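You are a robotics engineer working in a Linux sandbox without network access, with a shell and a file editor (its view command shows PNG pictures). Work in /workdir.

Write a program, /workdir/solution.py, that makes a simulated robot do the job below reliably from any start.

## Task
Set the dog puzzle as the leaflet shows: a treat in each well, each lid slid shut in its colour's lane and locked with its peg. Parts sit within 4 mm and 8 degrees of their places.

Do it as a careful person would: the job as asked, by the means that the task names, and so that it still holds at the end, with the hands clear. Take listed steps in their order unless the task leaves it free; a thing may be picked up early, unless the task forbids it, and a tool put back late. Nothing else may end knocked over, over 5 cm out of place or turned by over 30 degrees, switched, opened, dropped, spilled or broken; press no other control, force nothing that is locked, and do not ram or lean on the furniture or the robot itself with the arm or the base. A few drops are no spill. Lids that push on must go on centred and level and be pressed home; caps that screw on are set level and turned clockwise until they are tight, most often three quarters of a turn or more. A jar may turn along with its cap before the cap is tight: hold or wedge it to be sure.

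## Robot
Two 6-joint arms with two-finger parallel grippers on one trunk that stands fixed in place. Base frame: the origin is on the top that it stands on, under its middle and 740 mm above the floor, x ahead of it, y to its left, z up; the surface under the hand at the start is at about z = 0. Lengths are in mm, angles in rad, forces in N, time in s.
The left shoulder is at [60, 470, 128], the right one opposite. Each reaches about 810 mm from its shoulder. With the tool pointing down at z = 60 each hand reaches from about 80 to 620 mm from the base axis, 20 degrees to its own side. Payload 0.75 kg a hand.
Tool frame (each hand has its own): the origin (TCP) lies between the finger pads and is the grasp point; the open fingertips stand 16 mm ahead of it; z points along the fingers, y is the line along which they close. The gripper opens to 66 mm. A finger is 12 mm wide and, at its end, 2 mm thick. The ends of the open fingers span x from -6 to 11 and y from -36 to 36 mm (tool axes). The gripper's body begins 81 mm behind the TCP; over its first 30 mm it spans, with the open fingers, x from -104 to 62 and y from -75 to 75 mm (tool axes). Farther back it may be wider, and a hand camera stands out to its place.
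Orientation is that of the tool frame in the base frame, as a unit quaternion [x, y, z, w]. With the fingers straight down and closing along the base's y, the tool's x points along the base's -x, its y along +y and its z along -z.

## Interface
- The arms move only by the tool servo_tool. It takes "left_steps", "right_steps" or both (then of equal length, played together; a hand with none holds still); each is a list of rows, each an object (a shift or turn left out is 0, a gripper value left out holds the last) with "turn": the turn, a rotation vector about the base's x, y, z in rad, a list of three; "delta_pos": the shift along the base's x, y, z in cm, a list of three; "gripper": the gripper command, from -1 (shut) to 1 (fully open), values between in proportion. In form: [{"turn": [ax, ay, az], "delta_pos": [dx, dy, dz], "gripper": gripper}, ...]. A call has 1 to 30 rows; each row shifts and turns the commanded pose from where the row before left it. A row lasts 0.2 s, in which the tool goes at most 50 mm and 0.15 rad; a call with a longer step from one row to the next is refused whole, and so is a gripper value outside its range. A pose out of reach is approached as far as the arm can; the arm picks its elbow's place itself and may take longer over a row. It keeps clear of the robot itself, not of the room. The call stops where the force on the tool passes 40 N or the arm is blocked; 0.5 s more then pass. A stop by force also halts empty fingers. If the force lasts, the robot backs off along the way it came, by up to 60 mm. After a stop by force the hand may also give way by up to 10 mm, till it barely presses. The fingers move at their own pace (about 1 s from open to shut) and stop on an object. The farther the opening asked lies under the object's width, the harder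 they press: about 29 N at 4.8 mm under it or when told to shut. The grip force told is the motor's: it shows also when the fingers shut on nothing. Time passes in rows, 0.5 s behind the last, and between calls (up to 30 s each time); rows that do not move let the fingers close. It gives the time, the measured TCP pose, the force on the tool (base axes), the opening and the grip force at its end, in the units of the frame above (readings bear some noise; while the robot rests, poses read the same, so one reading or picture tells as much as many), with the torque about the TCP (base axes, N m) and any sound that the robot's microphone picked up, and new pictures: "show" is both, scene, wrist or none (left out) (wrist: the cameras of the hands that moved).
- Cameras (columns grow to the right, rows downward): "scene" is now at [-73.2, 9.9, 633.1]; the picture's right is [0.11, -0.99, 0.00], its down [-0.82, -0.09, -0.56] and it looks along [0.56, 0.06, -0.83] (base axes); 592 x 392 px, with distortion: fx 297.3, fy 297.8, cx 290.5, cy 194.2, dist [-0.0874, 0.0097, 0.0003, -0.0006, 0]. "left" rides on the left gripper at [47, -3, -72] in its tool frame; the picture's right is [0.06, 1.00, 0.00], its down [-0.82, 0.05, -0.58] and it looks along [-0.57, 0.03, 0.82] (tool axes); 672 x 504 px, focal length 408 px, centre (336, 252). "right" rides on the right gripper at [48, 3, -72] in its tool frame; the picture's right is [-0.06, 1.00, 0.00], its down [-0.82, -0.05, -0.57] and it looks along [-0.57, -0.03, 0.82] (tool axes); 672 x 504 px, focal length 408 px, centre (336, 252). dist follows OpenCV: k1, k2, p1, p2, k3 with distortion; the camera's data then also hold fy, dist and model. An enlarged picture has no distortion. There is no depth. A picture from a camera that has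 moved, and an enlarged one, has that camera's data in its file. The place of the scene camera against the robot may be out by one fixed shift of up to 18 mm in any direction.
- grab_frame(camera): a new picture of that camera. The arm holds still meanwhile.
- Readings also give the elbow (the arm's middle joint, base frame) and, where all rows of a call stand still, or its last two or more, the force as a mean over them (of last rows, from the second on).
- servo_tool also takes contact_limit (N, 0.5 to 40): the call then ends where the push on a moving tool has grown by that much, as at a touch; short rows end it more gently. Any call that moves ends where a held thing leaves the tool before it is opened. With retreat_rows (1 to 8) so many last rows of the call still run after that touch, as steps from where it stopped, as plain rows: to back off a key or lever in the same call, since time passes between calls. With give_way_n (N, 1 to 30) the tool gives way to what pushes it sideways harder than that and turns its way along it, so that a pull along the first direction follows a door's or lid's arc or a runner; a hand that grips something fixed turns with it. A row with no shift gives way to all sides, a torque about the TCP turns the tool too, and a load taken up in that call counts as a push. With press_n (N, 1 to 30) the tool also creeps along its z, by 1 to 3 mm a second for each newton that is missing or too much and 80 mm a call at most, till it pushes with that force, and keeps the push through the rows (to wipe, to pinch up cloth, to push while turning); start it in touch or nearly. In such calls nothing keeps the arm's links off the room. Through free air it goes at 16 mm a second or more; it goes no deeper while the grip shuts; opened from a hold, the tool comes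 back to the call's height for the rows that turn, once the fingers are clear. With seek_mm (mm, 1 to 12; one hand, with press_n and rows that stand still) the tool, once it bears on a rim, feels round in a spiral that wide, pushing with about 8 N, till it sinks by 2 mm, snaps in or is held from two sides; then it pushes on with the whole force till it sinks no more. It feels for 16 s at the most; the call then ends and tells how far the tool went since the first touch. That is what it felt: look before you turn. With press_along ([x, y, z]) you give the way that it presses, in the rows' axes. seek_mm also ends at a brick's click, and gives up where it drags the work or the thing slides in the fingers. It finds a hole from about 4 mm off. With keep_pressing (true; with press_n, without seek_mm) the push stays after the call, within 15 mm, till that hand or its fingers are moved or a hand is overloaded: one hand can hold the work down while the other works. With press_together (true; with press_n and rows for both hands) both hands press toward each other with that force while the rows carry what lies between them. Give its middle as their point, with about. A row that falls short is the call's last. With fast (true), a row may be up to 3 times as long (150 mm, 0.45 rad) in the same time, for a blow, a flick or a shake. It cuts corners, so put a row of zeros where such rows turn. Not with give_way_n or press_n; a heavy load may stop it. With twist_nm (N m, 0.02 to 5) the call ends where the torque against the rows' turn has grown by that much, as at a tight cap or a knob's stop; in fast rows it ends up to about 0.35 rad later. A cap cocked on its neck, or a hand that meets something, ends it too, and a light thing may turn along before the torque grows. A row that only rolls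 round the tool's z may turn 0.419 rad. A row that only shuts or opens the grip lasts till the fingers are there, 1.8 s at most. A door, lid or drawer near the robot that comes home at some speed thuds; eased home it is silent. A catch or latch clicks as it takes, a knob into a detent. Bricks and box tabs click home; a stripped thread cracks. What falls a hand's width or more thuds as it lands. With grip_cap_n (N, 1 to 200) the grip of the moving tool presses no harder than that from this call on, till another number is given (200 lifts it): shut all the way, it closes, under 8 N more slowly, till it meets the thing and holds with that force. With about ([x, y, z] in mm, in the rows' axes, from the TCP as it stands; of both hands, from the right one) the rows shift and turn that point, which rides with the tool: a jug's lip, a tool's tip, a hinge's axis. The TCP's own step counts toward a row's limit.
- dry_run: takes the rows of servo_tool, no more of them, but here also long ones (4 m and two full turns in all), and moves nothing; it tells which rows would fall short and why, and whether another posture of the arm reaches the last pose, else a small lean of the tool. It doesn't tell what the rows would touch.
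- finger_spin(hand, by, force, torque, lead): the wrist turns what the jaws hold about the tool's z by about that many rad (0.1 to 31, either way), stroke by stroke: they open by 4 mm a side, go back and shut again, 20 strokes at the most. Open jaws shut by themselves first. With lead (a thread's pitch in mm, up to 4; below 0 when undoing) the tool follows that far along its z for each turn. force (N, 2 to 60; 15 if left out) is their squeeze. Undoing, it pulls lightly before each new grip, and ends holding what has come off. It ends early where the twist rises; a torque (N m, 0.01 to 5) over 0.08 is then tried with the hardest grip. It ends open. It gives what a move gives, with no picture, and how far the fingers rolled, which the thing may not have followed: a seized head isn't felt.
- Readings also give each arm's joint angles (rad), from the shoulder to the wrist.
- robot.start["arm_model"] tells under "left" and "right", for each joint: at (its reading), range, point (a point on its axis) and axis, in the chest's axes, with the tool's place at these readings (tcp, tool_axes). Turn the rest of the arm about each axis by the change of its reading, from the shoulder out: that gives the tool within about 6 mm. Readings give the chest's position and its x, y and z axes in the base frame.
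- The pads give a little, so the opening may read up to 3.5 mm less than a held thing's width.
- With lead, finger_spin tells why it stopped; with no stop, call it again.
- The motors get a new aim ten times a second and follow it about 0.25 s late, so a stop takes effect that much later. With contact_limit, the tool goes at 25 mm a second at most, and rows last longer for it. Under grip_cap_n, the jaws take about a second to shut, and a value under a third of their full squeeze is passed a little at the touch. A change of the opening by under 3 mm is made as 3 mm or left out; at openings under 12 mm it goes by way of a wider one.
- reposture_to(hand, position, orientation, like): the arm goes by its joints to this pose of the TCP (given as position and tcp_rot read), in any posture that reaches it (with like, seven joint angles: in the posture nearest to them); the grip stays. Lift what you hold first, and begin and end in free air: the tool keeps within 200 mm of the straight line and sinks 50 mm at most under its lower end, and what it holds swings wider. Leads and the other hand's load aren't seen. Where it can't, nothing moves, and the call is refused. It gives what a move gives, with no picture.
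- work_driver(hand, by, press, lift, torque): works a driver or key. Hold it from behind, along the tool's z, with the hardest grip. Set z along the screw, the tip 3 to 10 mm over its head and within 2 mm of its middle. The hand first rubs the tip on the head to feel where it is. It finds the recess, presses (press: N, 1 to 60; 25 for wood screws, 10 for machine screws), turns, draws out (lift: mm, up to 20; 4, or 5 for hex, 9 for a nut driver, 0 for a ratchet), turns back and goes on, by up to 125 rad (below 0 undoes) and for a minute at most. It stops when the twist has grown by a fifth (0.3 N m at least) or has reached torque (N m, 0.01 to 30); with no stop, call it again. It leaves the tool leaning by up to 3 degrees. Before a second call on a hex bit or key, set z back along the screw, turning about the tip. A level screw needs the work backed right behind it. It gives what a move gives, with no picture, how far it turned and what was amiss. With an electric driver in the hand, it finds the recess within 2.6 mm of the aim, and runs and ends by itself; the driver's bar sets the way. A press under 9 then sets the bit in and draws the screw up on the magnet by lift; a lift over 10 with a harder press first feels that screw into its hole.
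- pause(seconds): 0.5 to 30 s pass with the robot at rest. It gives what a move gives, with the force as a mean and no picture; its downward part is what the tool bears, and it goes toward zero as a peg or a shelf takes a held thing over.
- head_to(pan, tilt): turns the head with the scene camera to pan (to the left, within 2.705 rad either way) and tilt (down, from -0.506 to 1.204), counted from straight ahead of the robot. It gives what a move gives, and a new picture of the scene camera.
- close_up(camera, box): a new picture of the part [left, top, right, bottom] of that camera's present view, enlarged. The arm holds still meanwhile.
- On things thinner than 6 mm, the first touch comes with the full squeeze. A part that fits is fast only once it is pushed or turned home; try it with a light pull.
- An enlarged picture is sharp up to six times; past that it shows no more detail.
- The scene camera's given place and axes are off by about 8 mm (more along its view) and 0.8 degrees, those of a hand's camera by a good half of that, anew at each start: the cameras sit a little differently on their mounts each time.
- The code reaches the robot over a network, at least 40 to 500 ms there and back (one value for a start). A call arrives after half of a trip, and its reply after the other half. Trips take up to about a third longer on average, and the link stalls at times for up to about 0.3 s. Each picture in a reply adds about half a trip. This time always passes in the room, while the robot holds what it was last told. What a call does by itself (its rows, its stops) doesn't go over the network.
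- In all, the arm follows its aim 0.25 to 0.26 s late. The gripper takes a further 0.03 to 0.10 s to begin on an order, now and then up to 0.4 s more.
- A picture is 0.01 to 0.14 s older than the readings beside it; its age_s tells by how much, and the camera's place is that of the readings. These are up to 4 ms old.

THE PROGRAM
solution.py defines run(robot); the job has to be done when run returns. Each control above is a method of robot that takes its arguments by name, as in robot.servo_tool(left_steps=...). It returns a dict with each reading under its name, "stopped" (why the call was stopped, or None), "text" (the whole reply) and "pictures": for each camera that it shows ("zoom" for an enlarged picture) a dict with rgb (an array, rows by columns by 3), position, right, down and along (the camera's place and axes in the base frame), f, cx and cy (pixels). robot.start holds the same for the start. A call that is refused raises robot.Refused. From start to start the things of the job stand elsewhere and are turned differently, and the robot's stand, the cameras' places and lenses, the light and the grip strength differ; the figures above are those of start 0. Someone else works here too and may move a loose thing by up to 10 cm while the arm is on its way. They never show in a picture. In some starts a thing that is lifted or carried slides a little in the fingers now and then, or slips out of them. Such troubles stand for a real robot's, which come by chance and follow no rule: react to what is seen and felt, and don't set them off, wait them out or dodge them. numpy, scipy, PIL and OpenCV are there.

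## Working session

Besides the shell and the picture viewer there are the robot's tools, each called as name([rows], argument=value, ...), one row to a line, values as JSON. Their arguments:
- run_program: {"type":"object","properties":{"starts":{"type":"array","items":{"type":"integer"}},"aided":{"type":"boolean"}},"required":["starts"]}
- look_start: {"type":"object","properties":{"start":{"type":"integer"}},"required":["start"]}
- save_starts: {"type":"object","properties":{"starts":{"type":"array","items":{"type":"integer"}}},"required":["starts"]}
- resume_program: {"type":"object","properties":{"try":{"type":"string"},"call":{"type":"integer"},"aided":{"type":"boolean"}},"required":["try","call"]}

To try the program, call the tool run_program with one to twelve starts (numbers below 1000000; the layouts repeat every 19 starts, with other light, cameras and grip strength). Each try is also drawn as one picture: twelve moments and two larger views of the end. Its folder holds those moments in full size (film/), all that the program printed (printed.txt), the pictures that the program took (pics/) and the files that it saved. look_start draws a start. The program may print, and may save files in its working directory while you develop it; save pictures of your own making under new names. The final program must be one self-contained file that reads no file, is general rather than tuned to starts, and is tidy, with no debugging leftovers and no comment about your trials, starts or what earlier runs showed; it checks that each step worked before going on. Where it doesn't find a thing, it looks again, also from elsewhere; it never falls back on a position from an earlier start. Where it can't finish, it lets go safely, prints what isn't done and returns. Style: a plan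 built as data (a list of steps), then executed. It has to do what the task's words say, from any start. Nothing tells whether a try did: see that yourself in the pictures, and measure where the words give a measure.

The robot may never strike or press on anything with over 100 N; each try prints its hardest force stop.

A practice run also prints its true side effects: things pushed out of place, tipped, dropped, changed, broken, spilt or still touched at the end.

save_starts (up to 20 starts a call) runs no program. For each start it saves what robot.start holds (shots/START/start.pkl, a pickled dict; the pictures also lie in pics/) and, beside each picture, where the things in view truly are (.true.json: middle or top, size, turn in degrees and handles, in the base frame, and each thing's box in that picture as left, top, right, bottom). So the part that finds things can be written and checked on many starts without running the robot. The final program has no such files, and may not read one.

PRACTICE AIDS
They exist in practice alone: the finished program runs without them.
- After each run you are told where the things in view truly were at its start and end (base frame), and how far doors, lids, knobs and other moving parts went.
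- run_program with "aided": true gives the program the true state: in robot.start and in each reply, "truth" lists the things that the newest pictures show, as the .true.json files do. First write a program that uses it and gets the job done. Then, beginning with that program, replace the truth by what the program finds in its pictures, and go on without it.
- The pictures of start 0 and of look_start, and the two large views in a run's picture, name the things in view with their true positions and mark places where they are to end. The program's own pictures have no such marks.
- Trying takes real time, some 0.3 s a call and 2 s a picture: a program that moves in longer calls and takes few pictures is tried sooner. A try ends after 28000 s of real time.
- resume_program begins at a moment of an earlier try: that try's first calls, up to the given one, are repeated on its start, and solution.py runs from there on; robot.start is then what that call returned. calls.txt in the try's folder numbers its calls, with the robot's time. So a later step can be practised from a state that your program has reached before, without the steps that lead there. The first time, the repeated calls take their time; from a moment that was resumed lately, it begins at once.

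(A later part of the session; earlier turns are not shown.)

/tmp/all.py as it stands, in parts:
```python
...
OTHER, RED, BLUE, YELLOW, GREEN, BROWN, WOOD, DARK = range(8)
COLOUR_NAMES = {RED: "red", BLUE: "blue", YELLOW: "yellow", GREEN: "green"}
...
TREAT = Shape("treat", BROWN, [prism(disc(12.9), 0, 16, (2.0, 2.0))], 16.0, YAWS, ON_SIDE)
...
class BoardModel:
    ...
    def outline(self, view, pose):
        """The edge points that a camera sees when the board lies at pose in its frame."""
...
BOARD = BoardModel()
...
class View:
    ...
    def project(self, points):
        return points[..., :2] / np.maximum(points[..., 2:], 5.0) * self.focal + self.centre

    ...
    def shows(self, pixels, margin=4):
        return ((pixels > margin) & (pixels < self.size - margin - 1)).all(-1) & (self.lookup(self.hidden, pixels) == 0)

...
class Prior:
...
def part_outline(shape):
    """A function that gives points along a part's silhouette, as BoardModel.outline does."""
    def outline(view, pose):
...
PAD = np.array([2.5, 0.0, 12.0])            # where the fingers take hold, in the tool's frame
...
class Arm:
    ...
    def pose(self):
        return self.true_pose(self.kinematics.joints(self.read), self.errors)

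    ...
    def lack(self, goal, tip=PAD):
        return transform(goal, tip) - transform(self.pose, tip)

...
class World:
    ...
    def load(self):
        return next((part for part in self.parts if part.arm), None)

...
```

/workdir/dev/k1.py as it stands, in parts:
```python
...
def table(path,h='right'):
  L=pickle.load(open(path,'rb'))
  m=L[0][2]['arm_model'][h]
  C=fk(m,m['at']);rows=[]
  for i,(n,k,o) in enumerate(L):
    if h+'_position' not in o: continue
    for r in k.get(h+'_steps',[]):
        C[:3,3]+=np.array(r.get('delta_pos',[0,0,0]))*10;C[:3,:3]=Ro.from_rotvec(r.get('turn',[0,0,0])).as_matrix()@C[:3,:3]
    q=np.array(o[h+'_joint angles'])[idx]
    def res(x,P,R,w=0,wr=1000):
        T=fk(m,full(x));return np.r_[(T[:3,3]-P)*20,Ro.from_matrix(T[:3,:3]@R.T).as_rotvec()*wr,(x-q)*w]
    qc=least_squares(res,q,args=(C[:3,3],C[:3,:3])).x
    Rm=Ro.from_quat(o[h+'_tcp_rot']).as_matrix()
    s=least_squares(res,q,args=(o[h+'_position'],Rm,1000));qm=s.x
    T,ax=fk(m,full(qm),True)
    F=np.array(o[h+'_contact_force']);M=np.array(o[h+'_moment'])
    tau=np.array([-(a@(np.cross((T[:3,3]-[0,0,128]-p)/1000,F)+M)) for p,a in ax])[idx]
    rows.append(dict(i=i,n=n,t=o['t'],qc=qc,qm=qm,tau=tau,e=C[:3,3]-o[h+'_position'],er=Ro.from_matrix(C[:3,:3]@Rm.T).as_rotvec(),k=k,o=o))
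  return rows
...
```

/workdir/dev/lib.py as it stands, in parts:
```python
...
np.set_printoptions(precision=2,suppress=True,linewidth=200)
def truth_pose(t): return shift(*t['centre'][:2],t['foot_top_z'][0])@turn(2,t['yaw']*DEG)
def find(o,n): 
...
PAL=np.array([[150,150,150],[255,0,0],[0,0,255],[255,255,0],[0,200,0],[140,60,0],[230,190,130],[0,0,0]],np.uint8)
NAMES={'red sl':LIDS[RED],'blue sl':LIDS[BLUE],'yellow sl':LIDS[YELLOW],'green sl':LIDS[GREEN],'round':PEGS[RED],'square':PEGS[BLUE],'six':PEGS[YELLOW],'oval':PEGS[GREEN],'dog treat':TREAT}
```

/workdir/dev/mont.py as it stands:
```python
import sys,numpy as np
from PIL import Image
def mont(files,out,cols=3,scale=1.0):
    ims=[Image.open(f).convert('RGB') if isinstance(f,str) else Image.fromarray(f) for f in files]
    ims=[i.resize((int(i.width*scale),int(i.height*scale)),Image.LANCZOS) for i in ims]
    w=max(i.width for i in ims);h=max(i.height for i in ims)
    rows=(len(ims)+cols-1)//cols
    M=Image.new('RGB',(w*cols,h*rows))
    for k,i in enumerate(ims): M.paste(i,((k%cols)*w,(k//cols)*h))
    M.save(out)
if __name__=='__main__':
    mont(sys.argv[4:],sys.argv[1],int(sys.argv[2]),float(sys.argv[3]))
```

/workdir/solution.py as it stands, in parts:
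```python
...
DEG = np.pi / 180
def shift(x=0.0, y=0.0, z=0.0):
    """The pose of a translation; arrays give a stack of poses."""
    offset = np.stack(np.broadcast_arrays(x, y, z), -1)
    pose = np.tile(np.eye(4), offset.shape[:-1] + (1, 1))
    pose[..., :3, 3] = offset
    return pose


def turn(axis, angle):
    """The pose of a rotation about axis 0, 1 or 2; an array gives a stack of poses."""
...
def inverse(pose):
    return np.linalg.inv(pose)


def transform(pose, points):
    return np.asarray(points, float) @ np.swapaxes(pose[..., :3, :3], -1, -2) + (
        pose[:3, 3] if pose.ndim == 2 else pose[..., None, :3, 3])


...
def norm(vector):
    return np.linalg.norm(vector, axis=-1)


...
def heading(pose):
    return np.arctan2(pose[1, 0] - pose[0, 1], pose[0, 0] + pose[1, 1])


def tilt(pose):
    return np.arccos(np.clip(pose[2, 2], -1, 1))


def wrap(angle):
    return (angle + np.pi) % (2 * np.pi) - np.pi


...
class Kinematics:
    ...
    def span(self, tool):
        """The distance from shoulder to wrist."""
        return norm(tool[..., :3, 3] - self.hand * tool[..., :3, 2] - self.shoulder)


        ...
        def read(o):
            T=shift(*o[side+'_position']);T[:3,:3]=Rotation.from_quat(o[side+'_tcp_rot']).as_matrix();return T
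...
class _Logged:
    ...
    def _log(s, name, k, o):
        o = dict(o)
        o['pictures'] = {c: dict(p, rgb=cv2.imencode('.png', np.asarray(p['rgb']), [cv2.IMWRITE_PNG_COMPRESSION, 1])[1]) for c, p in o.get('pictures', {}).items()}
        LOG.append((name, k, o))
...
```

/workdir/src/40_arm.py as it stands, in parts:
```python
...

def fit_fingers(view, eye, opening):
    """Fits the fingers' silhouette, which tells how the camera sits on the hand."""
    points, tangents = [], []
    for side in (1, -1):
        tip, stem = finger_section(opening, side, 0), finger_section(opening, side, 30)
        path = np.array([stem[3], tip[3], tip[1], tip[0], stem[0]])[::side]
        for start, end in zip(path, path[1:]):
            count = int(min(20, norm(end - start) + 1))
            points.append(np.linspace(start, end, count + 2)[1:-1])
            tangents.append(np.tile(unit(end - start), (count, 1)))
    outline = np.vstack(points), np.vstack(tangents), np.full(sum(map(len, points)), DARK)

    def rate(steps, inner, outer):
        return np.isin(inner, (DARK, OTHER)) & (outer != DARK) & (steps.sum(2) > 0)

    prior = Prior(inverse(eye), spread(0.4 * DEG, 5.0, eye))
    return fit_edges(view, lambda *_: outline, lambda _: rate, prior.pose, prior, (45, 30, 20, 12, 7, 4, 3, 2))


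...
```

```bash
        spots += sorted(grid([40, 220, 400, 560], np.arange(-540, 541, 180), [0]), key=lambda spot: norm(spot - spots[0]))
        for spot in spots:
            arm = self.arms[int(spot[1] < 0)]
            tools = viewpoints(arm, [spot], 260, self.solids(), 20)
            if len(tools):
                self.travel(arm, tools[(posture_cost(arm, tools) + 2 * (tools @ arm.eye)[:, 2, 2]).argmin()], WIDE_OPEN)
                self.spot(arm.look(), arm.camera, [part], True)
                if part.pose is not None:
                    return
        raise Setback(f"the {part.shape} is nowhere to be seen")

    def sight_from(self, arm, tool):
        """The board as a hand that may not be calibrated yet sees it from a pose; None if it does not."""
        self.travel(arm, tool, WIDE_OPEN)
        view, camera = arm.look(), arm.camera
        focus = view.on_level(camera, view.centre - [0, 60], DECK_Z)
        poses = [inverse(camera) @ about(focus, turn(2, yaw * DEG) @ shift(z=z)) @ self.board
                 for yaw, z in grid(np.arange(-15, 16, 3), [-10, 10])]
        expected = inverse(camera) @ self.board
        fit = fit_board(view, Prior(expected, spread(0.1, 20, inverse(expected))), poses, 100)
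        return Sighting(arm, arm.kinematics.joints(arm.read), fit) if fit.matched > 130 and fit.share > 0.5 else None

    def calibrate_arms(self):
        """Learns each arm's errors from several views of the board, and the scene camera's from the same board."""
        read, seen = self.sight_board(1.0)
        self.board = board = levelled(read @ seen, 0)
        self.head_error = inverse(read) @ board @ inverse(seen)
        sightings, misfit = [], 0.0
        for arm in self.arms:
            spots = transform(board, [[x, 0, DECK_Z] for x in (-70, 0, 70)])
            own = []
            for tool in far_apart(arm, viewpoints(arm, spots, 240, self.solids(), 40), 7):
                sighting = self.sight_from(arm, tool)
                errors, pose, worse = calibrate(self.arms, sightings + own + [sighting], board) if sighting else (0, 0, np.inf)
                if worse < misfit + 45:
                    own, misfit, self.board = own + [sighting], worse, pose
                    for each in self.arms:
                        each.errors = errors[each]
                if len(own) == 4:
                    break
            if len(own) < 3:
                raise Setback(f"the {arm.side} hand's views of the board do not agree")
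            sightings += own
        read, again = self.sight_board(1.0)
        if norm(difference(levelled(read @ self.head_error @ again, 0), board) * [150, 150, 150, 1, 1, 0]) > 6:
            raise Setback("the board was moved while the arms were measured against it")
        self.head_error = inverse(read) @ self.board @ inverse(again)

    def watch_board(self, arm, view, near):
        """Refits the board in a hand's picture, most exactly about a point of it."""
        sight = inverse(arm.camera)
        for part in self.parts:
            pose = arm.pose @ inverse(part.hold) if part.arm else self.pose_of(part)
            if pose is not None:
                view.hide(part.shape.pieces, sight @ pose, 4)
        expected = sight @ levelled(self.board, 0)
        covariance = spread([0.003, 0.003, 0.03], [6, 6, 1.5], shift(*near))
        fit, *rivals = (fit_edges(view, BOARD.outline, board_rater, pose, Prior(pose, covariance), (14, 10, 7, 4, 3, 2))
                        for pose in expected @ shift(np.array([0, -75, 75])))
        if fit.share < 0.4 or fit.matched < 40 or fit.matched < max(rival.matched for rival in rivals):
            raise Setback("the board is not where it was")
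        self.board = arm.camera @ fit.pose

    def watch_load(self, part, view):
        """Refits the held part, which may have slid or swung between the fingers."""
        expected, pads = inverse(part.hold @ part.arm.eye), part.hold @ shift(*PAD)
        spin = 3 if 2 < part.shape.symmetry < YAWS else 8
        covariance = spread(np.array([1.5, 7, 1.5]) * DEG, [3, 0.6, 3], pads) + spread([0, 0, spin * DEG], 0)
        fit = fit_best(view, part.shape, [expected], covariance)
        if fit.share < 0.7:
            slides = [pads @ shift(x, 0, z) @ turn(1, swing * DEG) @ inverse(pads)
                      for x, z, swing in grid([-4, 0, 4], [-3, 1, 6], [-15, 0, 15])]
            fit = fit_best(view, part.shape, [fit.pose] + [expected @ slide for slide in slides], covariance)
        if fit.share > 0.35:
            part.hold = inverse(part.arm.eye @ fit.pose)

    def watch_loose(self, arm, part, within):
        """Refits a loose part in a hand's picture; it is looked for that far around its last place."""
        view, camera = arm.look(), arm.camera
        self.hide_known(view, camera, but=part)
        sight, near = inverse(camera), transform(part.pose, part.shape.middle)
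        poses = [part.pose] + [pose for score, pose in spot_parts(view, camera, part.shape, self.floor, True, near, within)[:2]
                               if score > 0.3]
        on_board = self.floor(near) > DECK_Z
        fits = [fit_best(view, part.shape, [sight @ pose],
                         spread([0.15, 0.15, 0.2] if on_board else [0.005, 0.005, 0.2], [10, 10, 5 if on_board else 2.5],
                                inverse(pose) @ shift(*transform(pose, part.shape.middle))))
                for pose in poses]
        fit = max(fits, key=lambda fit: fit.share * (fit.matched > 30))
        if fit.share < 0.5 or fit.matched <= 30:
            self.decoys.append((part.shape, part.pose[:2, 3]))
            part.pose = None
            raise Setback(f"the {part.shape} is not where it was")
        part.pose = camera @ fit.pose

    def watch_seat(self, arm, part, seats):
        """Measures where a part that was let go sits in the board, trying these seats first."""
        view, camera = arm.look(), arm.camera
        fit = fit_best(view, part.shape, [inverse(camera) @ self.board @ seat for seat in seats],
                       spread([0.04, 0.04, 0.1], [4, 4, 3]))
        if fit.matched < 25:
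            part.seat = None
            raise Setback(f"the {part.shape} is not seen in its place")
        part.seat = inverse(self.board) @ camera @ fit.pose
        self.watch_board(arm, view, part.seat[:3, 3])
        part.seat = inverse(self.board) @ camera @ fit.pose


E
cat > src/70_job.py <<'E'
# ---------------------------------------------------------------- the job

GRIP_FORCE = {"treat": 5.0, "lid": 200.0, "peg": 200.0}
TRIES = 7


@dataclass(eq=False)
class Step:
    """One line of the plan: a part is to end at a place in a lane, given in the board's frame."""
    text: str
    action: str
    shape: Shape
    lane: int
    y: float
    z: float
    release_z: float = 0.0      # where the fingers let it go
    rim_z: float = DECK_Z       # the height from which on it is hemmed in
    slack_y: float = 0.0        # how much farther along the lane it may as well be

    @property
    def place(self):
        return shift(LANE_X[self.lane], self.y, self.z)

    def met_by(self, part):
        if part.shape is not self.shape or part.seat is None:
            return False
        x, y, z = part.seat[:3, 3] - self.place[:3, 3]
        if self.slack_y:
            y -= np.clip(y, -15, self.slack_y)
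        spin = wrap(heading(part.seat) * self.shape.symmetry) / self.shape.symmetry
        return np.hypot(x, y) < 3.5 and abs(z) < 3.5 and tilt(part.seat) < 6 * DEG and abs(spin) < 7.6 * DEG


def make_plan():
    """The leaflet's order: all treats, then all lids, then all pegs."""
    plan = [Step(f"put a treat into the {name} lane's well", "set_part", TREAT, lane, WELL_Y, WELL_FLOOR_Z,
                 release_z=DECK_Z - 8) for lane, name in COLOUR_NAMES.items()]
    for lane, name in COLOUR_NAMES.items():
        plan += [Step(f"lay the {name} lid into its lane", "set_part", LIDS[lane], lane, LID_LAID_Y, DECK_Z,
                      release_z=DECK_Z, rim_z=RAIL_Z, slack_y=LID_SHUT_Y - LID_LAID_Y),
                 Step(f"slide the {name} lid shut", "slide_lid", LIDS[lane], lane, LID_SHUT_Y, DECK_Z)]
    return plan + [Step(f"lock the {name} lid with its peg", "set_part", PEGS[lane], lane, HOLE_Y, HOLE_FLOOR_Z,
                        release_z=HOLE_FLOOR_Z + 1) for lane, name in COLOUR_NAMES.items()]


class Job(World):
    """Carries out the steps of a plan."""

    def prepare(self):
        self.park()
        for arm in self.arms:
            for yaw in (0.5, -0.5, 1.0):
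                if arm.find_fingers():
                    break
                self.travel(arm, arm.home @ turn(2, yaw))
        for attempt in range(4):
            try:
                self.calibrate_arms()
                return self.find_parts(tumbled=False)
            except Setback as setback:
                print(f"Starting the measurements again: {setback}.")
                for arm in self.arms:
                    arm.errors = np.zeros(18)
                self.head_error = np.eye(4)
        raise Setback("the arms could not be measured against the board")

    def done(self, step):
        return any(step.met_by(part) for part in self.parts)

    def execute(self, plan):
        """Always takes the first step that is open, until none is left that may be tried."""
        tries = dict.fromkeys(plan, 0)
        while True:
            ready = [step for step in plan if not self.done(step) and tries[step] < TRIES
                     and all(self.done(other) for other in plan[:plan.index(step)] if other.lane == step.lane)]
            if not ready:
                return
            step = ready[0]
            tries[step] += 1
            try:
                getattr(self, step.action)(step)
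            except Setback as setback:
                print(f"While trying to {step.text}: {setback}.")
                self.recover()
            for part in self.parts:
                if part.seat is not None and not any(other.met_by(part) for other in plan):
                    part.pose, part.seat = self.pose_of(part), None

    def recover(self):
        """Lifts the hands clear, notes a lost load and looks over the table afresh."""
        for _ in range(3):
            try:
                for arm in self.arms:
                    load = self.load()
                    if load and load.arm is arm and arm.opening < grip_width(load.shape, load.hold) - 7:
                        load.arm = None
                    below = transform(arm.pose, PAD)[2] - (45 if load and load.arm is arm else 5)
                    arm.rise(CLEAR_Z - below)
                self.find_board()
                return self.find_parts(tumbled=True)
            except Setback as setback:
                print(f"While looking again: {setback}.")

    # choosing

    def allowed(self, arm, tool, lift):
        """Near its own body, the robot has the last word on what it can reach."""
        if min(norm(tool[:2, 3]), norm(tool[:2, 3] - arm.kinematics.shoulder[:2])) > 230:
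            return True
        return arm.reaches(self.route(arm, shift(z=lift) @ tool) + [arm.joints_for(tool)])

    def release_pose(self, step):
        return self.board @ shift(LANE_X[step.lane], step.y, step.release_z)

    def seat_costs(self, arm, step, solids):
        pose = self.release_pose(step)
        return (put_costs(arm, step.shape, pose, solids)
                + blindness(arm, shift(z=15) @ pose @ holds(GRIP_HEIGHT[step.shape.kind]), self.board))

    def free_spots(self, part, near):
        """Bare places on the table where a part may be stood to be taken anew, nearest first."""
        spots = grid(np.arange(100, 521, 30), np.arange(-420, 421, 30), [0])
        gaps = np.min([(spots @ faces[:8:2, :3].T - faces[:8:2, 3]).max(1) for faces in self.solids(but=part)], 0)
        gaps = clearance(shift(*spots.T[:2], 1000 * 0 + 3), np.zeros((1, 4)), []) * 0 + gaps
        return spots

    def plan_pick(self, part, step):
        """The best way to take a loose part to its place or, failing that, to where it can be taken anew."""
        solids, shape = self.solids(but=part), part.shape
        picks = {arm: pick_costs(arm, shape, part.pose, solids) + 0.8 * (norm(arm.lack(arm.home)) < 45) for arm in self.arms}
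        seats = {arm: self.seat_costs(arm, step, solids) for arm in self.arms}
        options = [carry for arm in self.arms for carry in carries(arm, shape, picks[arm], seats[arm], shape.symmetry)]
        for carry in sorted(options, key=lambda carry: carry.cost)[:8]:
            if carry.cost < 9 and self.allowed(carry.arm, part.pose @ carry.hold, lift_over(part.pose)):
                return carry
        options = []
        for spot in self.spots_between(part, step)[:12]:
            for arm in self.arms:
                options += carries(arm, shape, picks[arm], put_costs(arm, shape, spot, solids), YAWS)[:6]
        for carry in sorted(options, key=lambda carry: carry.cost)[:20]:
            if self.allowed(carry.arm, part.pose @ carry.hold, lift_over(part.pose)):
                return carry
        raise Setback(f"no hand can take the {shape} where it lies")

    def spots_between(self, part, step):
        """Bare places on the table, the best ones for taking a part anew first."""
        spots = grid(np.arange(100, 521, 35), np.arange(-420, 421, 35), [0.0])
        gaps = np.min([(spots @ faces[:, :3].T - faces[:, 3])[:, LEVEL_FACES].max(1) for faces in self.solids(but=part)], 0)
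        if self.dish is not None:
            gaps = np.minimum(gaps, norm(spots[:, :2] - self.dish) - 95)
        reach = np.min([norm(spots[:, :2] - arm.kinematics.shoulder[:2]) for arm in self.arms], 0)
        origin = transform(part.arm.pose, PAD) if part.arm else part.pose[:3, 3]
        costs = norm(spots - origin) + 2 * norm(spots - self.release_pose(step)[:3, 3]) + 3 * np.abs(reach - 420) - 3 * np.minimum(gaps, 80)
        return [shift(*spots[i]) for i in np.argsort(costs) if gaps[i] > 48]

    def choose_part(self, step):
        """The part for a step; of the treats, the loose one that is nearest to the board."""
        parts = [part for part in self.parts if part.shape is step.shape and part.seat is None]
        if not parts:
            raise Setback(f"no {step.shape} is left")
        part = min(parts, key=lambda part: np.inf if part.pose is None else norm(part.pose[:3, 3] - self.board[:3, 3]))
        if part.pose is None:
            self.search(part)
        return part

    # handling

    def set_part(self, step):
        part = self.load()
        if part and part.shape is not step.shape:
            return self.stand_aside(part, step)
        if not part:
            part = self.choose_part(step)
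            self.pick(part, step)
        goals = self.release_pose(step) @ turn(2, np.arange(step.shape.symmetry) * 2 * np.pi / step.shape.symmetry)
        costs = self.costs_as_held(part, goals) + blindness(part.arm, shift(z=15) @ goals @ part.hold, self.board)
        if np.isfinite(costs.min()):
            self.insert(part, step, inverse(self.board) @ goals[costs.argmin()])
        else:
            self.stand_aside(part, step)

    def costs_as_held(self, part, goals):
        return work_cost(part.arm, goals @ part.hold, lift_over(goals[0]), part.arm.opening + 6, self.solids(but=part), True)

    def pick(self, part, step):
        carry = self.plan_pick(part, step)
        for _ in range(4):
            arm, hover = carry.arm, shift(z=lift_over(part.pose)) @ part.pose @ carry.hold
            self.travel(arm, hover, WIDE_OPEN)
            self.watch_loose(arm, part, 45 if part.shape is TREAT else 130)
            carry = self.plan_pick(part, step)
            change = difference(shift(z=lift_over(part.pose)) @ part.pose @ carry.hold, hover)
            if carry.arm is arm and norm(change[:3]) < 25 * DEG and norm(change[3:]) < 30:
                break
        arm, width = carry.arm, grip_width(part.shape, carry.hold)
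        grasp = part.pose @ carry.hold
        above = transform(part.pose, part.shape.corners)[:, 2].max() + 14 - transform(grasp, PAD)[2]
        self.travel(arm, shift(z=lift_over(part.pose)) @ grasp)
        arm.glide(shift(z=above) @ grasp, within=(3.0, 4.0), opening=width + 14)
        before = part.pose
        self.watch_loose(arm, part, 20)
        change = inverse(before) @ part.pose
        if norm(transform(change, part.shape.middle) - part.shape.middle) > 12:
            raise Setback(f"the {part.shape} has moved")
        part.pose = part.pose @ nearest_equal(part.shape, inverse(change))
        grasp = part.pose @ carry.hold
        arm.glide(shift(z=above - 4) @ grasp, within=(2.0, 4.0))
        if arm.glide(grasp, stride=10.0, within=(1.0, 2.0)) > 5:
            raise Setback(f"the fingers do not get down round the {part.shape}")
        arm.grip(0, GRIP_FORCE[part.shape.kind])
        if not width - 6 < arm.opening < width + 3:
            arm.grip(width + 14)
            raise Setback(f"the fingers did not close on the {part.shape}")
        hold = inverse(part.pose) @ arm.pose
        part.hold = hold @ shift(y=transform(inverse(hold), GRIP_HEIGHT[part.shape.kind] * Z)[1])
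        lift, part.arm, part.pose = lift_over(part.pose), arm, None
        arm.rise(lift)
        self.watch_load(part, arm.look())

    def let_go(self, part):
        arm = part.arm
        part.arm = None
        arm.grip(arm.opening + 8)
        arm.rise(25)
        arm.rise(25, WIDE_OPEN)

    def insert(self, part, step, seat):
        """Lowers the held part into the board, looking at both on the way, and lets it go there."""
        arm, depth = part.arm, step.rim_z - step.release_z

        def lower(height, **options):
            return arm.glide(self.board @ shift(z=height) @ seat @ part.hold, inverse(part.hold)[:3, 3], **options)

        def watch():
            view = arm.look()
            self.watch_load(part, view)
            self.watch_board(arm, view, seat[:3, 3])

        lift = lift_over(seat)
        self.travel(arm, self.board @ shift(z=lift) @ seat @ part.hold)
        watch()
        lower(lift - 5, within=(5.0, 8.0))
        lower(max(depth + 9, LIP_Z + 5 - step.release_z), within=(1.5, 3.0))
        watch()
        lower(depth + 4, stride=8.0, within=(0.5, 2.0))
        entered = max(depth - 7, 0)
        if lower(entered, stride=4.0, within=(np.inf, 1.5)) > 3.5:
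            raise Setback(f"the {part.shape} does not go in")
        if entered:
            left = (arm.pose @ inverse(part.hold) - self.board @ seat)[2, 3]
            arm.glide(shift(z=-left) @ arm.pose, stride=8.0, within=(np.inf, 1.5))
        part.seat = shift(z=step.z - step.release_z) @ seat
        self.let_go(part)
        self.watch_seat(arm, part, [shift(z=z) @ part.seat for z in (0, 6, 14)])

    def stand_aside(self, part, step):
        """Stands the held part on the table, where a hand can take it in a way that suits its place."""
        solids, spins = self.solids(but=part), turn(2, np.arange(YAWS) * 2 * np.pi / YAWS)
        seats = {arm: self.seat_costs(arm, step, solids) for arm in self.arms}
        options = []
        for spot in self.spots_between(part, step)[:12]:
            costs = self.costs_as_held(part, spot @ spins)
            for index in np.argsort(costs)[:8]:
                if np.isfinite(costs[index]):
                    onward = [carry.cost for arm in self.arms for carry in carries(
                        arm, part.shape, pick_costs(arm, part.shape, spot @ spins[index], solids), seats[arm], part.shape.symmetry)]
                    options.append((costs[index] + min(onward + [20]), spot @ spins[index]))
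            if options and min(options, key=first)[0] < 6:
                break
        if not options:
            raise Setback(f"there is no room to put the {part.shape} down")
        arm, pose = part.arm, min(options, key=first)[1]
        self.travel(arm, shift(z=lift_over(pose)) @ pose @ part.hold)
        self.watch_load(part, arm.look())
        tip = inverse(part.hold)[:3, 3]
        arm.glide(shift(z=12) @ pose @ part.hold, tip, within=(4.0, 3.0))
        arm.glide(shift(z=-3) @ pose @ part.hold, tip, stride=4.0, within=(np.inf, 1.5))
        part.pose = pose
        self.let_go(part)
        arm.rise(CLEAR_Z + 5 - transform(arm.pose, PAD)[2])

    def slide_lid(self, step):
        """Pushes the lid home by its knob, between open fingers, so that it stays flat in its lane."""
        lid = next(part for part in self.parts if part.shape is step.shape)
        opening, options = 2 * KNOB_RADIUS + 14, []
        cages = holds(22.0)[np.abs(holds(22.0)[..., 1, 1]) > 0.85]
        pushes = cages @ shift(y=np.sign(cages[:, 1, 1]) * 7)
        for arm in self.arms:
            costs = sum(work_cost(arm, self.board @ shift(LANE_X[step.lane], y, DECK_Z) @ pushes, 30, opening, self.solids(but=lid))
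                        for y in (lid.seat[1, 3] - 7, LID_SHUT_Y + 3))
            turning = np.abs(arm.joints_for(self.board @ step.place @ cages) - arm.joints_for(arm.pose)).max(-1)
            costs += 0.5 * turning + 8 * (1 - np.abs(cages[:, 1, 1])) + 2 * blindness(arm, self.board @ shift(z=40) @ step.place @ cages, self.board)
            options.append((costs.min(), arm, costs.argmin()))
        cost, arm, index = min(options, key=first)
        if not np.isfinite(cost):
            raise Setback("no hand can get behind its knob")

        def in_lane(y):
            return self.board @ shift(LANE_X[step.lane], y, DECK_Z)

        self.travel(arm, shift(z=35) @ in_lane(lid.seat[1, 3]) @ cages[index], WIDE_OPEN)
        self.watch_seat(arm, lid, [lid.seat])
        start = in_lane(lid.seat[1, 3]) @ cages[index]
        arm.glide(shift(z=20) @ start, within=(2.0, 4.0), opening=opening)
        if arm.glide(start, stride=10.0, within=(2.0, 2.5)) > 6:
            raise Setback("the fingers do not get down round its knob")
        along = self.board[:3, 1]
        arm.glide(in_lane(LID_SHUT_Y - 8) @ pushes[index], way=along, stride=12.0, within=(2.0, 3.0))
        arm.glide(in_lane(LID_SHUT_Y + 1.5) @ pushes[index], way=along, stride=4.0, within=(np.inf, 1.0))
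        arm.grip(opening + 8)
        arm.rise(25)
        arm.rise(20, WIDE_OPEN)
        spin = shift(*-lid.seat[:3, 3]) @ lid.seat
        self.watch_seat(arm, lid, [shift(LANE_X[step.lane], y, DECK_Z) @ spin for y in np.arange(LID_SHUT_Y, -40, -6)])

    def finish(self):
        """Leaves the hands empty and clear."""
        self.park()


def run(robot):
    plan, job = make_plan(), Job(robot)
    try:
        job.prepare()
        job.execute(plan)
        job.finish()
    except (Setback, robot.Refused) as trouble:
        print(f"Giving up: {trouble}.")
    left = [step.text for step in plan if not job.done(step)]
    print("Not done: " + "; ".join(left) + "." if left else "The puzzle is set.")
E
python - <<'E'
p='/workdir/src/70_job.py';s=open(p).read()
a=s.index('    def free_spots');b=s.index('    def plan_pick')
s=s[:a]+s[b:]
s=s.replace("[:, LEVEL_FACES]","[:, :16:2]")
s=s.replace("self.solids(but=part), True)","self.solids(but=part), 2.0)")
s=s.replace('''class Job(World):''','''def nearest_equal(shape, pose):
    """Of the motions that leave a part looking the same, the one nearest to a pose."""
    spins = turn(2, np.linspace(0, 2 * np.pi, 720 if shape.symmetry == YAWS else shape.symmetry, endpoint=False))
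    if shape.kind != "lid":
        spins = np.concatenate([spins, about(shape.middle, turn(0, np.pi)) @ spins])
    return spins[np.einsum("nij,ij->n", spins[:, :3, :3], pose[:3, :3]).argmax()]


class Job(World):''')
open(p,'w').write(s)
p='/workdir/src/50_planner.py';s=open(p).read()
s=s.replace('''def posture_cost(arm, tools):''','''def posture_cost(arm, tools, leeway=0.0):''')
s=s.replace("(span < LONGEST_SPAN) & (room > 0)","(span < LONGEST_SPAN + 2 * leeway) & (room > -0.04 * leeway)")
s=s.replace('''def work_cost(arm, tools, lift, opening, solids):
    """What it costs to come straight down to each tool pose from lift above it."""
    cost = posture_cost(arm, tools) + posture_cost(arm, shift(z=lift) @ tools)''','''def work_cost(arm, tools, lift, opening, solids, leeway=0.0):
    """What it costs to come straight down to each tool pose from lift above it; leeway eats into the margins."""
    cost = posture_cost(arm, tools, leeway) + posture_cost(arm, shift(z=lift) @ tools, leeway)''')
s=s.replace("np.where(gaps > 0, 3 * np.exp(-np.abs(gaps) / 3), np.inf)","np.where(gaps > -leeway, 3 * np.exp(-np.maximum(gaps, -leeway) / 3), np.inf)")
open(p,'w').write(s)
E
cat > dev/t_plan.py <<'E'
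from lib import *
import pickle,json,time
def setup(i):
    st=pickle.load(open(f'../shots/{i}/start.pkl','rb'));tr=json.load(open(glob.glob(f'../shots/{i}/pics/*scene.true.json')[0]))
    tr={'truth':list(tr.values())[-1] if isinstance(tr,dict) else tr}
    class R:
        start=st
        class Refused(Exception): pass
        def dry_run(**k): return {'text':''}
    j=Job(R);j.board=truth_pose(find(tr,'board'));t=find(tr,'leaflet');j.leaflet=truth_pose(t) if t else shift(600,0)@turn(2,-1.6)
    for n,sh in NAMES.items():
        for p,t in zip([p for p in j.parts if p.shape is sh],[t for t in tr['truth'] if n in t['name']]): p.pose=truth_pose(t)
    j.dish=np.array(find(tr,'dish')['centre'][:2]);return j
if __name__=='__main__':
  for i in (map(int,sys.argv[1:]) if sys.argv[1:] else range(19)):
    j=setup(i);s=f'{i}:';t0=time.time()
    for a in j.arms: s+=' v%d'%len(viewpoints(a,transform(j.board,[[x,0,DECK_Z] for x in(-70,0,70)]),240,j.solids(),40))
    for st in make_plan():
        if st.action=='slide_lid':
            [p for p in j.parts if p.shape is st.shape][0].seat=st.place;continue
        ps=[p for p in j.parts if p.shape is st.shape and p.seat is None and p.pose is not None]
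        if not ps: s+=' ?';continue
        p=j.choose_part(st)
        try:
            c=j.plan_pick(p,st);direct=np.isfinite(work_cost(c.arm,(j.release_pose(st)@c.spin@c.hold)[None],lift_over(j.release_pose(st)),grip_width(p.shape,c.hold)+5,j.solids(p),2)[0]) and round(heading(c.spin)*p.shape.symmetry/2/np.pi,2)%1==0
            s+=f" {c.arm.side[0]}{c.cost:.1f}/{np.arccos(-c.hold[2,2])/DEG:.0f}"+('' if direct else 'S')
        except Setback as e: s+=' FAIL'
        p.seat=st.place;p.pose=None
    print(s,'%.0fs'%(time.time()-t0))
E
cd dev; python t_plan.py
```

```text
0: v49 v143 r7.1/30 r3.9/10 r2.2/0 r2.2/0 l0.5/0 l1.3/10 r0.4/0 r2.3/20 l1.1/10 l2.8/20 r0.3/0 l0.0/0S 5s
1: v223 v29 r0.3/0S r0.3/0S r8.9/30 r4.7/20 l0.5/0 l0.4/0 l0.3/0 l0.5/0 l7.6/40 l0.3/0 r3.5/30 l1.6/10 7s
2: v134 v144 r4.1/10 r4.3/10 r4.4/10 r6.2/20 l0.4/0 l1.6/10 l1.0/10 l2.3/20 r0.5/0 l0.4/0 r0.4/0 l3.6/20 4s
3: v152 v61 r0.3/0S r0.3/0S r5.0/20 r2.9/0 l0.4/0 l0.4/0 l0.7/0 l2.4/20 l2.3/20 l0.3/0 r1.9/20 r0.6/0 6s
4: v120 v61 r0.3/0S r0.3/0S r0.3/0S r0.3/0S l0.4/0 l0.6/0 l2.1/20 l4.4/30 r0.9/10 l0.3/0 r2.1/20 l5.3/30 9s
5: v135 v155 r6.3/20 r3.2/10 r2.2/0 r2.2/0 l1.0/0 l0.4/0 l0.9/10 l3.4/20 r2.6/20 l0.3/0 r0.4/0 l4.3/30 3s
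6: v119 v140 r7.1/30 r4.0/10 r2.2/0 r2.3/0 l0.4/0 l0.4/0 l1.2/10 l3.9/30 l1.7/20 l0.3/0 r0.3/0 l5.2/30 4s
7: v196 v26 r0.3/0S r0.3/0S r6.7/20 r4.9/10 l0.9/10 l0.4/0 l0.5/0 l1.1/10 r0.9/10S l0.3/0 r4.0/30 l2.9/20 8s
8: v35 v178 r2.2/0 r2.2/0 r3.2/10 r5.7/20 l3.7/30 l3.9/30 r3.6/30 r4.1/30 r0.5/0 l3.4/30 r0.5/0 l0.0/0S 4s
9: v23 v208 r2.2/0 r2.2/0 r2.2/0 r2.2/0 l0.1/0S l6.0/40 r5.4/30 r1.9/20 r1.0/10 r4.1/30 r0.4/0 l0.0/0S 5s
10: v97 v161 r6.5/30 r3.4/10 r2.2/0 r2.2/0 l0.4/0 l0.5/0 l1.9/20 r1.5/10 r2.8/20 l1.1/0 r1.0/10 l7.8/40 3s
11: v61 v140 r1.1/0S r5.1/10 r3.0/0 r3.0/0 l0.5/0 l1.1/10 l3.4/30 FAIL r4.2/20 l2.6/10 r1.1/0 r1.3/0 5s
12: v139 v117 r2.2/0 r2.2/0 r2.4/0 r5.1/20 r1.7/20 l0.5/0 l0.3/0 l0.4/0 r0.5/0 l0.3/0 r1.4/0 l0.6/0 3s
13: v36 v211 r2.2/0 r2.2/0 r2.2/0 r3.6/10 r3.2/20 l4.1/30 l6.0/40 l7.5/40 r0.5/0 r2.8/10 r0.3/0 r5.7/30 3s
14: v86 v157 r6.5/30 r3.5/10 r2.2/0 r2.3/0 l0.4/0 l0.8/0 l2.0/20 l5.9/40 l3.2/30 l1.3/10 r1.5/10 l8.4/40 3s
15: v72 v69 r2.2/0 r2.8/0 r5.0/20 r0.3/0S l8.9/40 r1.9/20 l1.5/10 l0.6/0 r0.5/0 r1.9/10 r4.2/30 l0.6/0 5s
16: v131 v71 r2.2/0 r3.2/10 r6.1/20 r0.3/0S l3.8/20 l1.8/10 l0.5/0 l0.4/0 r0.5/0 l1.5/10 l2.4/20 l0.6/0 5s
17: v86 v114 r2.4/0 r3.6/10 r6.3/20 r0.3/0S l1.0/10 l1.3/10 l2.2/20 l4.1/30 r0.5/0 l1.1/10 r1.8/10 l0.0/0S 5s
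18: v187 v80 r2.4/0 r4.0/10 r8.0/20 r0.3/0S l0.4/0 l0.4/0 l0.4/0 l0.4/0 r0.5/0 l0.3/0 r2.5/20 l0.6/0 4s
```

```bash
cd /workdir; cat > dev/hook.py <<'E'


# ================= dev hook =================
import pickle as _pk, traceback as _tb, os as _os
LOG, DBG, _S = [], [], {'t': 0, 'truth': {}, 'fits': [], 'n': 0, 'ov': {}}
def dbg(*a): DBG.append('%4d %4.0f ' % (_S['n'], _S['t']) + ' '.join(str(x) for x in a))
def _f(v, d=1): return '(' + ' '.join('%.*f' % (d, x) for x in np.ravel(v)) + ')'
class _Logged:
    def __init__(s, r):
        s._r = r; s.Refused = r.Refused; s.start = r.start; s._log('start', {}, r.start)
    def _log(s, name, k, o):
        o = dict(o); _S['t'] = o.get('t', _S['t']); _S['n'] = len(LOG)
        if o.get('pictures') and 'truth' in o: _S['truth'] = o['truth']
        o['pictures'] = {c: dict(p, rgb=cv2.imencode('.webp', np.asarray(p['rgb']), [cv2.IMWRITE_WEBP_QUALITY, 101])[1]) for c, p in o.get('pictures', {}).items()}
        LOG.append((name, k, o))
        if name == 'dry_run': dbg('dry', o['text'][:200].replace('\n', ' '))
    def __getattr__(s, name):
        def call(**k):
            o = getattr(s._r, name)(**k); s._log(name, k, o); return o
        return call
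def _truth(shape, pose):
    key = 'board' if shape is None else 'dog treat' if shape is TREAT else COLOUR_NAMES[shape.colour] + ' sl' if shape.kind == 'lid' else {RED: 'round', BLUE: 'square', YELLOW: 'six', GREEN: 'oval'}[shape.colour]
    T = [shift(*t['centre'][:2], t['foot_top_z'][0]) @ turn(2, t['yaw'] * DEG) for t in _S['truth'] if key in t['name']]
    return min(T, key=lambda t: norm(t[:3, 3] - pose[:3, 3])) if T else None
def _err(shape, pose):
    if pose is None: return 'None'
    T = _truth(shape, pose); k = shape.symmetry if shape else 1
    return _f(pose[:3, 3]) + ' h%.1f t%.1f' % (heading(pose) / DEG, tilt(pose) / DEG) + ('' if T is None else ' err' + _f((pose - T)[:3, 3]) + '%.1f' % (wrap((heading(pose) - heading(T)) * k) / k / DEG))
def _draw(view, outline, fit, tag):
    im = _S['ov'].get(_S['n'])
    im = np.clip(view.image, 0, 255).astype(np.uint8)[..., ::-1].copy() if im is None else cv2.imdecode(im, 1)
    px = view.project(transform(fit.pose, outline(view, fit.pose)[0]))
    for u, k in zip(px, view.shows(px)):
        if k: cv2.circle(im, tuple(np.rint(u).astype(int).tolist()), 1, (0, 255, 0) if outline == BOARD.outline else (255, 0, 255), -1)
    cv2.putText(im, '%d %s %d/%d' % (_S['n'], tag, fit.matched, fit.expected), (4, 16 if outline == BOARD.outline else 34), 0, 0.55, (255, 255, 255), 2)
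    _S['ov'][_S['n']] = cv2.imencode('.jpg', im, [cv2.IMWRITE_JPEG_QUALITY, 88])[1]
def _wrap(owner, name, after=None, before=None):
    g = globals(); f = g.get(name) if owner is None else getattr(owner, name, None)
    if f is None: return
    def w(*a, **k):
        if before: before(*a, **k)
        r = None
        try:
            r = f(*a, **k); return r
        except Setback as e:
            if not getattr(e, 'seen', 0): e.seen = 1; dbg('SETBACK', name, e)
            raise
        finally:
            try:
                if after: after(r, *a, **k)
            except Exception as e: dbg('hookerr', name, repr(e))
    if owner is None: g[name] = w
    else: setattr(owner, name, w)
def _fs():
    s = ' '.join('%d/%d' % (f.matched, f.expected) for f in _S['fits']); _S['fits'] = []; return s
def _best(r, view, shape, *a, **k): _S['fits'].append(r); _S['last'] = (view, part_outline(shape), r, str(shape))
def _part_done(tag):
    if 'last' in _S: _draw(*_S.pop('last'))
    return tag + ' ' + _fs()
_wrap(None, 'fit_best', _best)
_wrap(None, 'fit_board', lambda r, view, *a, **k: (dbg('fit_board', r.matched, r.expected), _draw(view, BOARD.outline, r, 'board') if r.share > .3 else 0))
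_wrap(None, 'fit_fingers', lambda r, *a: dbg('fingers %.2f' % r.share))
_wrap(None, 'fit_edges', lambda r, view, outline, *a: _S.setdefault('bf', []).append(r) if outline == BOARD.outline else 0)
_wrap(None, 'calibrate', lambda r, arms, s, b: dbg('cal', len(s), 'chi %.1f' % r[2], _f(r[0][s[-1].arm][:6]), _err(None, r[1])))
def _wb(r, w, arm, view, *a, **k):
    F = _S['bf']; _draw(view, BOARD.outline, F[0], 'board'); dbg('  board', ' '.join('%d/%d' % (f.matched, f.expected) for f in F), _err(None, w.board))
_wrap(World, 'watch_board', _wb, lambda *a, **k: _S.update(bf=[]))
_wrap(World, 'watch_load', lambda r, w, p, *a, **k: dbg(_part_done('  load'), 'pad', _f(transform(p.hold, PAD)), 'lean %.1f side %.1f' % (np.arctan2(p.hold[2, 0], -p.hold[2, 2]) / DEG, p.hold[2, 1] / DEG), _err(p.shape, p.arm.pose @ inverse(p.hold))))
_wrap(World, 'watch_loose', lambda r, w, arm, p, *a, **k: dbg(_part_done('  loose'), _err(p.shape, p.pose)))
def _ws(r, w, arm, p, *a, **k):
    s = _part_done('  seat')
    if p.seat is None: return dbg(s, 'None')
    B, T = _truth(None, w.board), _truth(p.shape, w.board @ p.seat)
    dbg(s, _f(p.seat[:3, 3]), 'h%.1f t%.1f' % (heading(p.seat) / DEG, tilt(p.seat) / DEG), '' if B is None or T is None else 'true' + _f((inverse(B) @ T)[:3, 3]))
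_wrap(World, 'watch_seat', _ws)
_wrap(World, 'find_parts', lambda r, w, *a, **k: [dbg('  leaflet', None if w.leaflet is None else _f(w.leaflet[:2, 3], 0))] + [dbg('  found', p.shape, _err(p.shape, p.pose)) for p in w.parts if p.seat is None and not p.arm])
_wrap(World, 'find_board', lambda r, w: dbg('  scene board', _err(None, w.board)))
_wrap(World, 'search', lambda r, w, p: dbg('  search', p.shape, _err(p.shape, p.pose)))
def _gl(r, arm, goal, tip=PAD, *a, **k):
    dbg('    glide', ' '.join(_f(x) for x in _S['tr']), 'z%.0f' % transform(goal, tip)[2], 'F' + _f(arm.reply[arm.side + '_contact_force'], 0)); _S['goal'] = None
_wrap(Arm, 'glide', _gl, lambda arm, goal, tip=PAD, *a, **k: _S.update(goal=(goal, tip), tr=[arm.lack(goal, tip)]))
_wrap(Arm, 'nudge', lambda r, arm, *a, **k: _S['tr'].append(arm.lack(*_S['goal'])) if _S.get('goal') else 0)
_wrap(Arm, 'grip', lambda r, arm, o, *a: dbg('    grip %.1f -> %.1f' % (o, arm.opening), arm.reply[arm.side + '_gripper_force']))
_wrap(Job, 'plan_pick', lambda r, j, p, s: r and dbg('  plan', r.arm.side, 'cost %.1f' % r.cost, 'lean %.0f' % (np.arctan2(r.hold[2, 0], -r.hold[2, 2]) / DEG), 'span %.0f' % r.arm.kinematics.span(p.pose @ r.hold)))
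for _n in ('set_part', 'slide_lid'): _wrap(Job, _n, None, lambda j, s: dbg('STEP', s.text))
for _n in ('stand_aside', 'recover', 'insert', 'review'): _wrap(Job, _n, None, lambda *a, _n=_n, **k: dbg(' ', _n))
_run = run
def run(robot):
    try:
        _run(_Logged(robot))
    except Exception:
        print('CRASH', _tb.format_exc()); dbg('CRASH', _tb.format_exc())
    finally:
        open('dbg.txt', 'w').write('\n'.join(DBG) + '\n')
        _pk.dump(_S['ov'], open('ov.pkl', 'wb'))
        _pk.dump(LOG, open('log.pkl', 'wb'))
E
cat > dev/build.sh <<'E'
#!/bin/bash
# build.sh [final]
cd /workdir
if [ "$1" = final ]; then cat src/*.py > solution.py; else cat src/*.py dev/hook.py > solution.py; fi
python -c "import ast;ast.parse(open('/workdir/solution.py').read())" && wc -l solution.py
E
chmod +x dev/build.sh
cat > dev/ovl.py <<'E'
# ovl.py run cols scale n1 n2 ... -> m.png of overlays (or raw pictures)
import sys,pickle,glob,cv2
from mont import mont
d=sorted(glob.glob(f'/workdir/runs/{sys.argv[1]}*'))[-1];O=pickle.load(open(d+'/ov.pkl','rb'));L=None;ims=[]
for a in sys.argv[4:]:
    n=int(a.rstrip('r'))
    if n in O and not a.endswith('r'): ims.append(cv2.imdecode(O[n],1)[...,::-1].copy())
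    else:
        L=L or pickle.load(open(d+'/log.pkl','rb'))
        while not L[n][2]['pictures']: n-=1
        ims.append(cv2.imdecode(list(L[n][2]['pictures'].values())[0]['rgb'],1))
mont(ims,'/workdir/dev/m.png',int(sys.argv[2]),float(sys.argv[3]))
E
dev/build.sh; python -c "
import cv2,numpy as np,time
a=cv2.imread('/workdir/start0/pics/000_left.png');t=time.time();b=cv2.imencode('.webp',a,[cv2.IMWRITE_WEBP_QUALITY,101])[1];print(len(b),time.time()-t,(cv2.imdecode(b,1)==a).all());t=time.time();print(len(cv2.imencode('.png',a,[cv2.IMWRITE_PNG_COMPRESSION,1])[1]),time.time()-t)"
```

```text
1737 solution.py
305138 0.22348594665527344 True
466834 0.027100801467895508
```

run_program(starts=[12], aided=true)

```text
start 12: the program ran to its end; ended at 439 s after 139 calls; force stops 0; side effects: none; picture: runs/009_start12/film.png
truly, at the start (base frame, mm): dog puzzle board middle [172.0, 13.0, 21.0], turned 91.0 degrees; dog treat middle [301.0, -215.0, 12.0], turned -118.0 degrees; red sliding lid middle [368.0, 35.0, 16.0], turned -94.0 degrees; round peg middle [415.0, -116.0, 26.0], turned -133.0 degrees; dog treat middle [273.0, -268.0, 12.0], turned -118.0 degrees; blue sliding lid middle [130.0, 301.0, 16.0], turned -85.0 degrees; square peg middle [437.0, 180.0, 26.0], turned -43.0 degrees; dog treat middle [354.0, -243.0, 12.0], turned -118.0 degrees; yellow sliding lid middle [428.0, 350.0, 16.0], turned -24.0 degrees; six-sided peg middle [481.0, -251.0, 26.0], turned 34.0 degrees; dog treat middle [326.0, -296.0, 12.0], turned -118.0 degrees; green sliding lid middle [332.0, 203.0, 16.0], turned -88.0 degrees; oval peg middle [309.0, 326.0, 26.0], turned -115.0 degrees; treat dish middle [313.0, -256.0, 4.0], turned -118.0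 degrees; leaflet middle [668.0, 12.0, 133.0], turned -89.0 degrees
truly, at the end (base frame, mm): dog puzzle board middle [172.0, 13.0, 21.0], turned 91.0 degrees; dog treat middle [125.0, -98.0, 18.0], turned 20.0 degrees; red sliding lid middle [368.0, 35.0, 16.0], turned -94.0 degrees; round peg middle [415.0, -116.0, 26.0], turned -133.0 degrees; dog treat middle [273.0, -268.0, 12.0], turned -118.0 degrees; blue sliding lid middle [130.0, 301.0, 16.0], turned -85.0 degrees; square peg middle [437.0, 180.0, 26.0], turned -43.0 degrees; dog treat middle [354.0, -243.0, 12.0], turned -118.0 degrees; yellow sliding lid middle [428.0, 350.0, 16.0], turned -24.0 degrees; six-sided peg middle [481.0, -251.0, 26.0], turned 34.0 degrees; dog treat middle [326.0, -296.0, 12.0], turned -118.0 degrees; green sliding lid middle [332.0, 203.0, 16.0], turned -88.0 degrees; oval peg middle [309.0, 326.0, 26.0], turned -115.0 degrees; treat dish middle [313.0, -256.0, 4.0], turned -118.0 degrees
 the dog treat where it lies.
While trying to put a treat into the blue lane's well: no hand can take the dog treat where it lies.
While trying to put a treat into the blue lane's well: no hand can take the dog treat where it lies.
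While trying to put a treat into the blue lane's well: no hand can take the dog treat where it lies.
While trying to put a treat into the blue lane's well: no hand can take the dog treat where it lies.
While trying to put a treat into the blue lane's well: no hand can take the dog treat where it lies.
While trying to put a treat into the yellow lane's well: no hand can take the dog treat where it lies.
While trying to put a treat into the yellow lane's well: no hand can take the dog treat where it lies.
While trying to put a treat into the yellow lane's well: no hand can take the dog treat where it lies.
While trying to put a treat into the yellow lane's well: no hand can take the dog treat where it lies.
While trying to put a treat into the yellow lane's well: no hand can take the dog treat where it lies.
While trying to put a treat into the yellow lane's well: no hand can take the dog treat where it lies.
While trying to put a treat into the yellow lane's well: no hand can take the dog treat where it lies.
While trying to put a treat into the green lane's well: no hand can take the dog treat where it lies.
While trying to put a treat into the green lane's well: no hand can take the dog treat where it lies.
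While trying to put a treat into the green lane's well: no hand can take the dog treat where it lies.
While trying to put a treat into the green lane's well: no hand can take the dog treat where it lies.
While trying to put a treat into the green lane's well: no hand can take the dog treat where it lies.
While trying to put a treat into the green lane's well: no hand can take the dog treat where it lies.
While trying to put a treat into the green lane's well: no hand can take the dog treat where it lies.
Not done: put a treat into the red lane's well; put a treat into the blue lane's well; put a treat into the yellow lane's well; put a treat into the green lane's well; lay the red lid into its lane; slide the red lid shut; lay the blue lid into its lane; slide the blue lid shut; lay the yellow lid into its lane; slide the yellow lid shut; lay the green lid into its lane; slide the green lid shut; lock the red lid with its peg; lock the blue lid with its peg; lock the yellow lid with its peg; lock the green lid with its peg.
```

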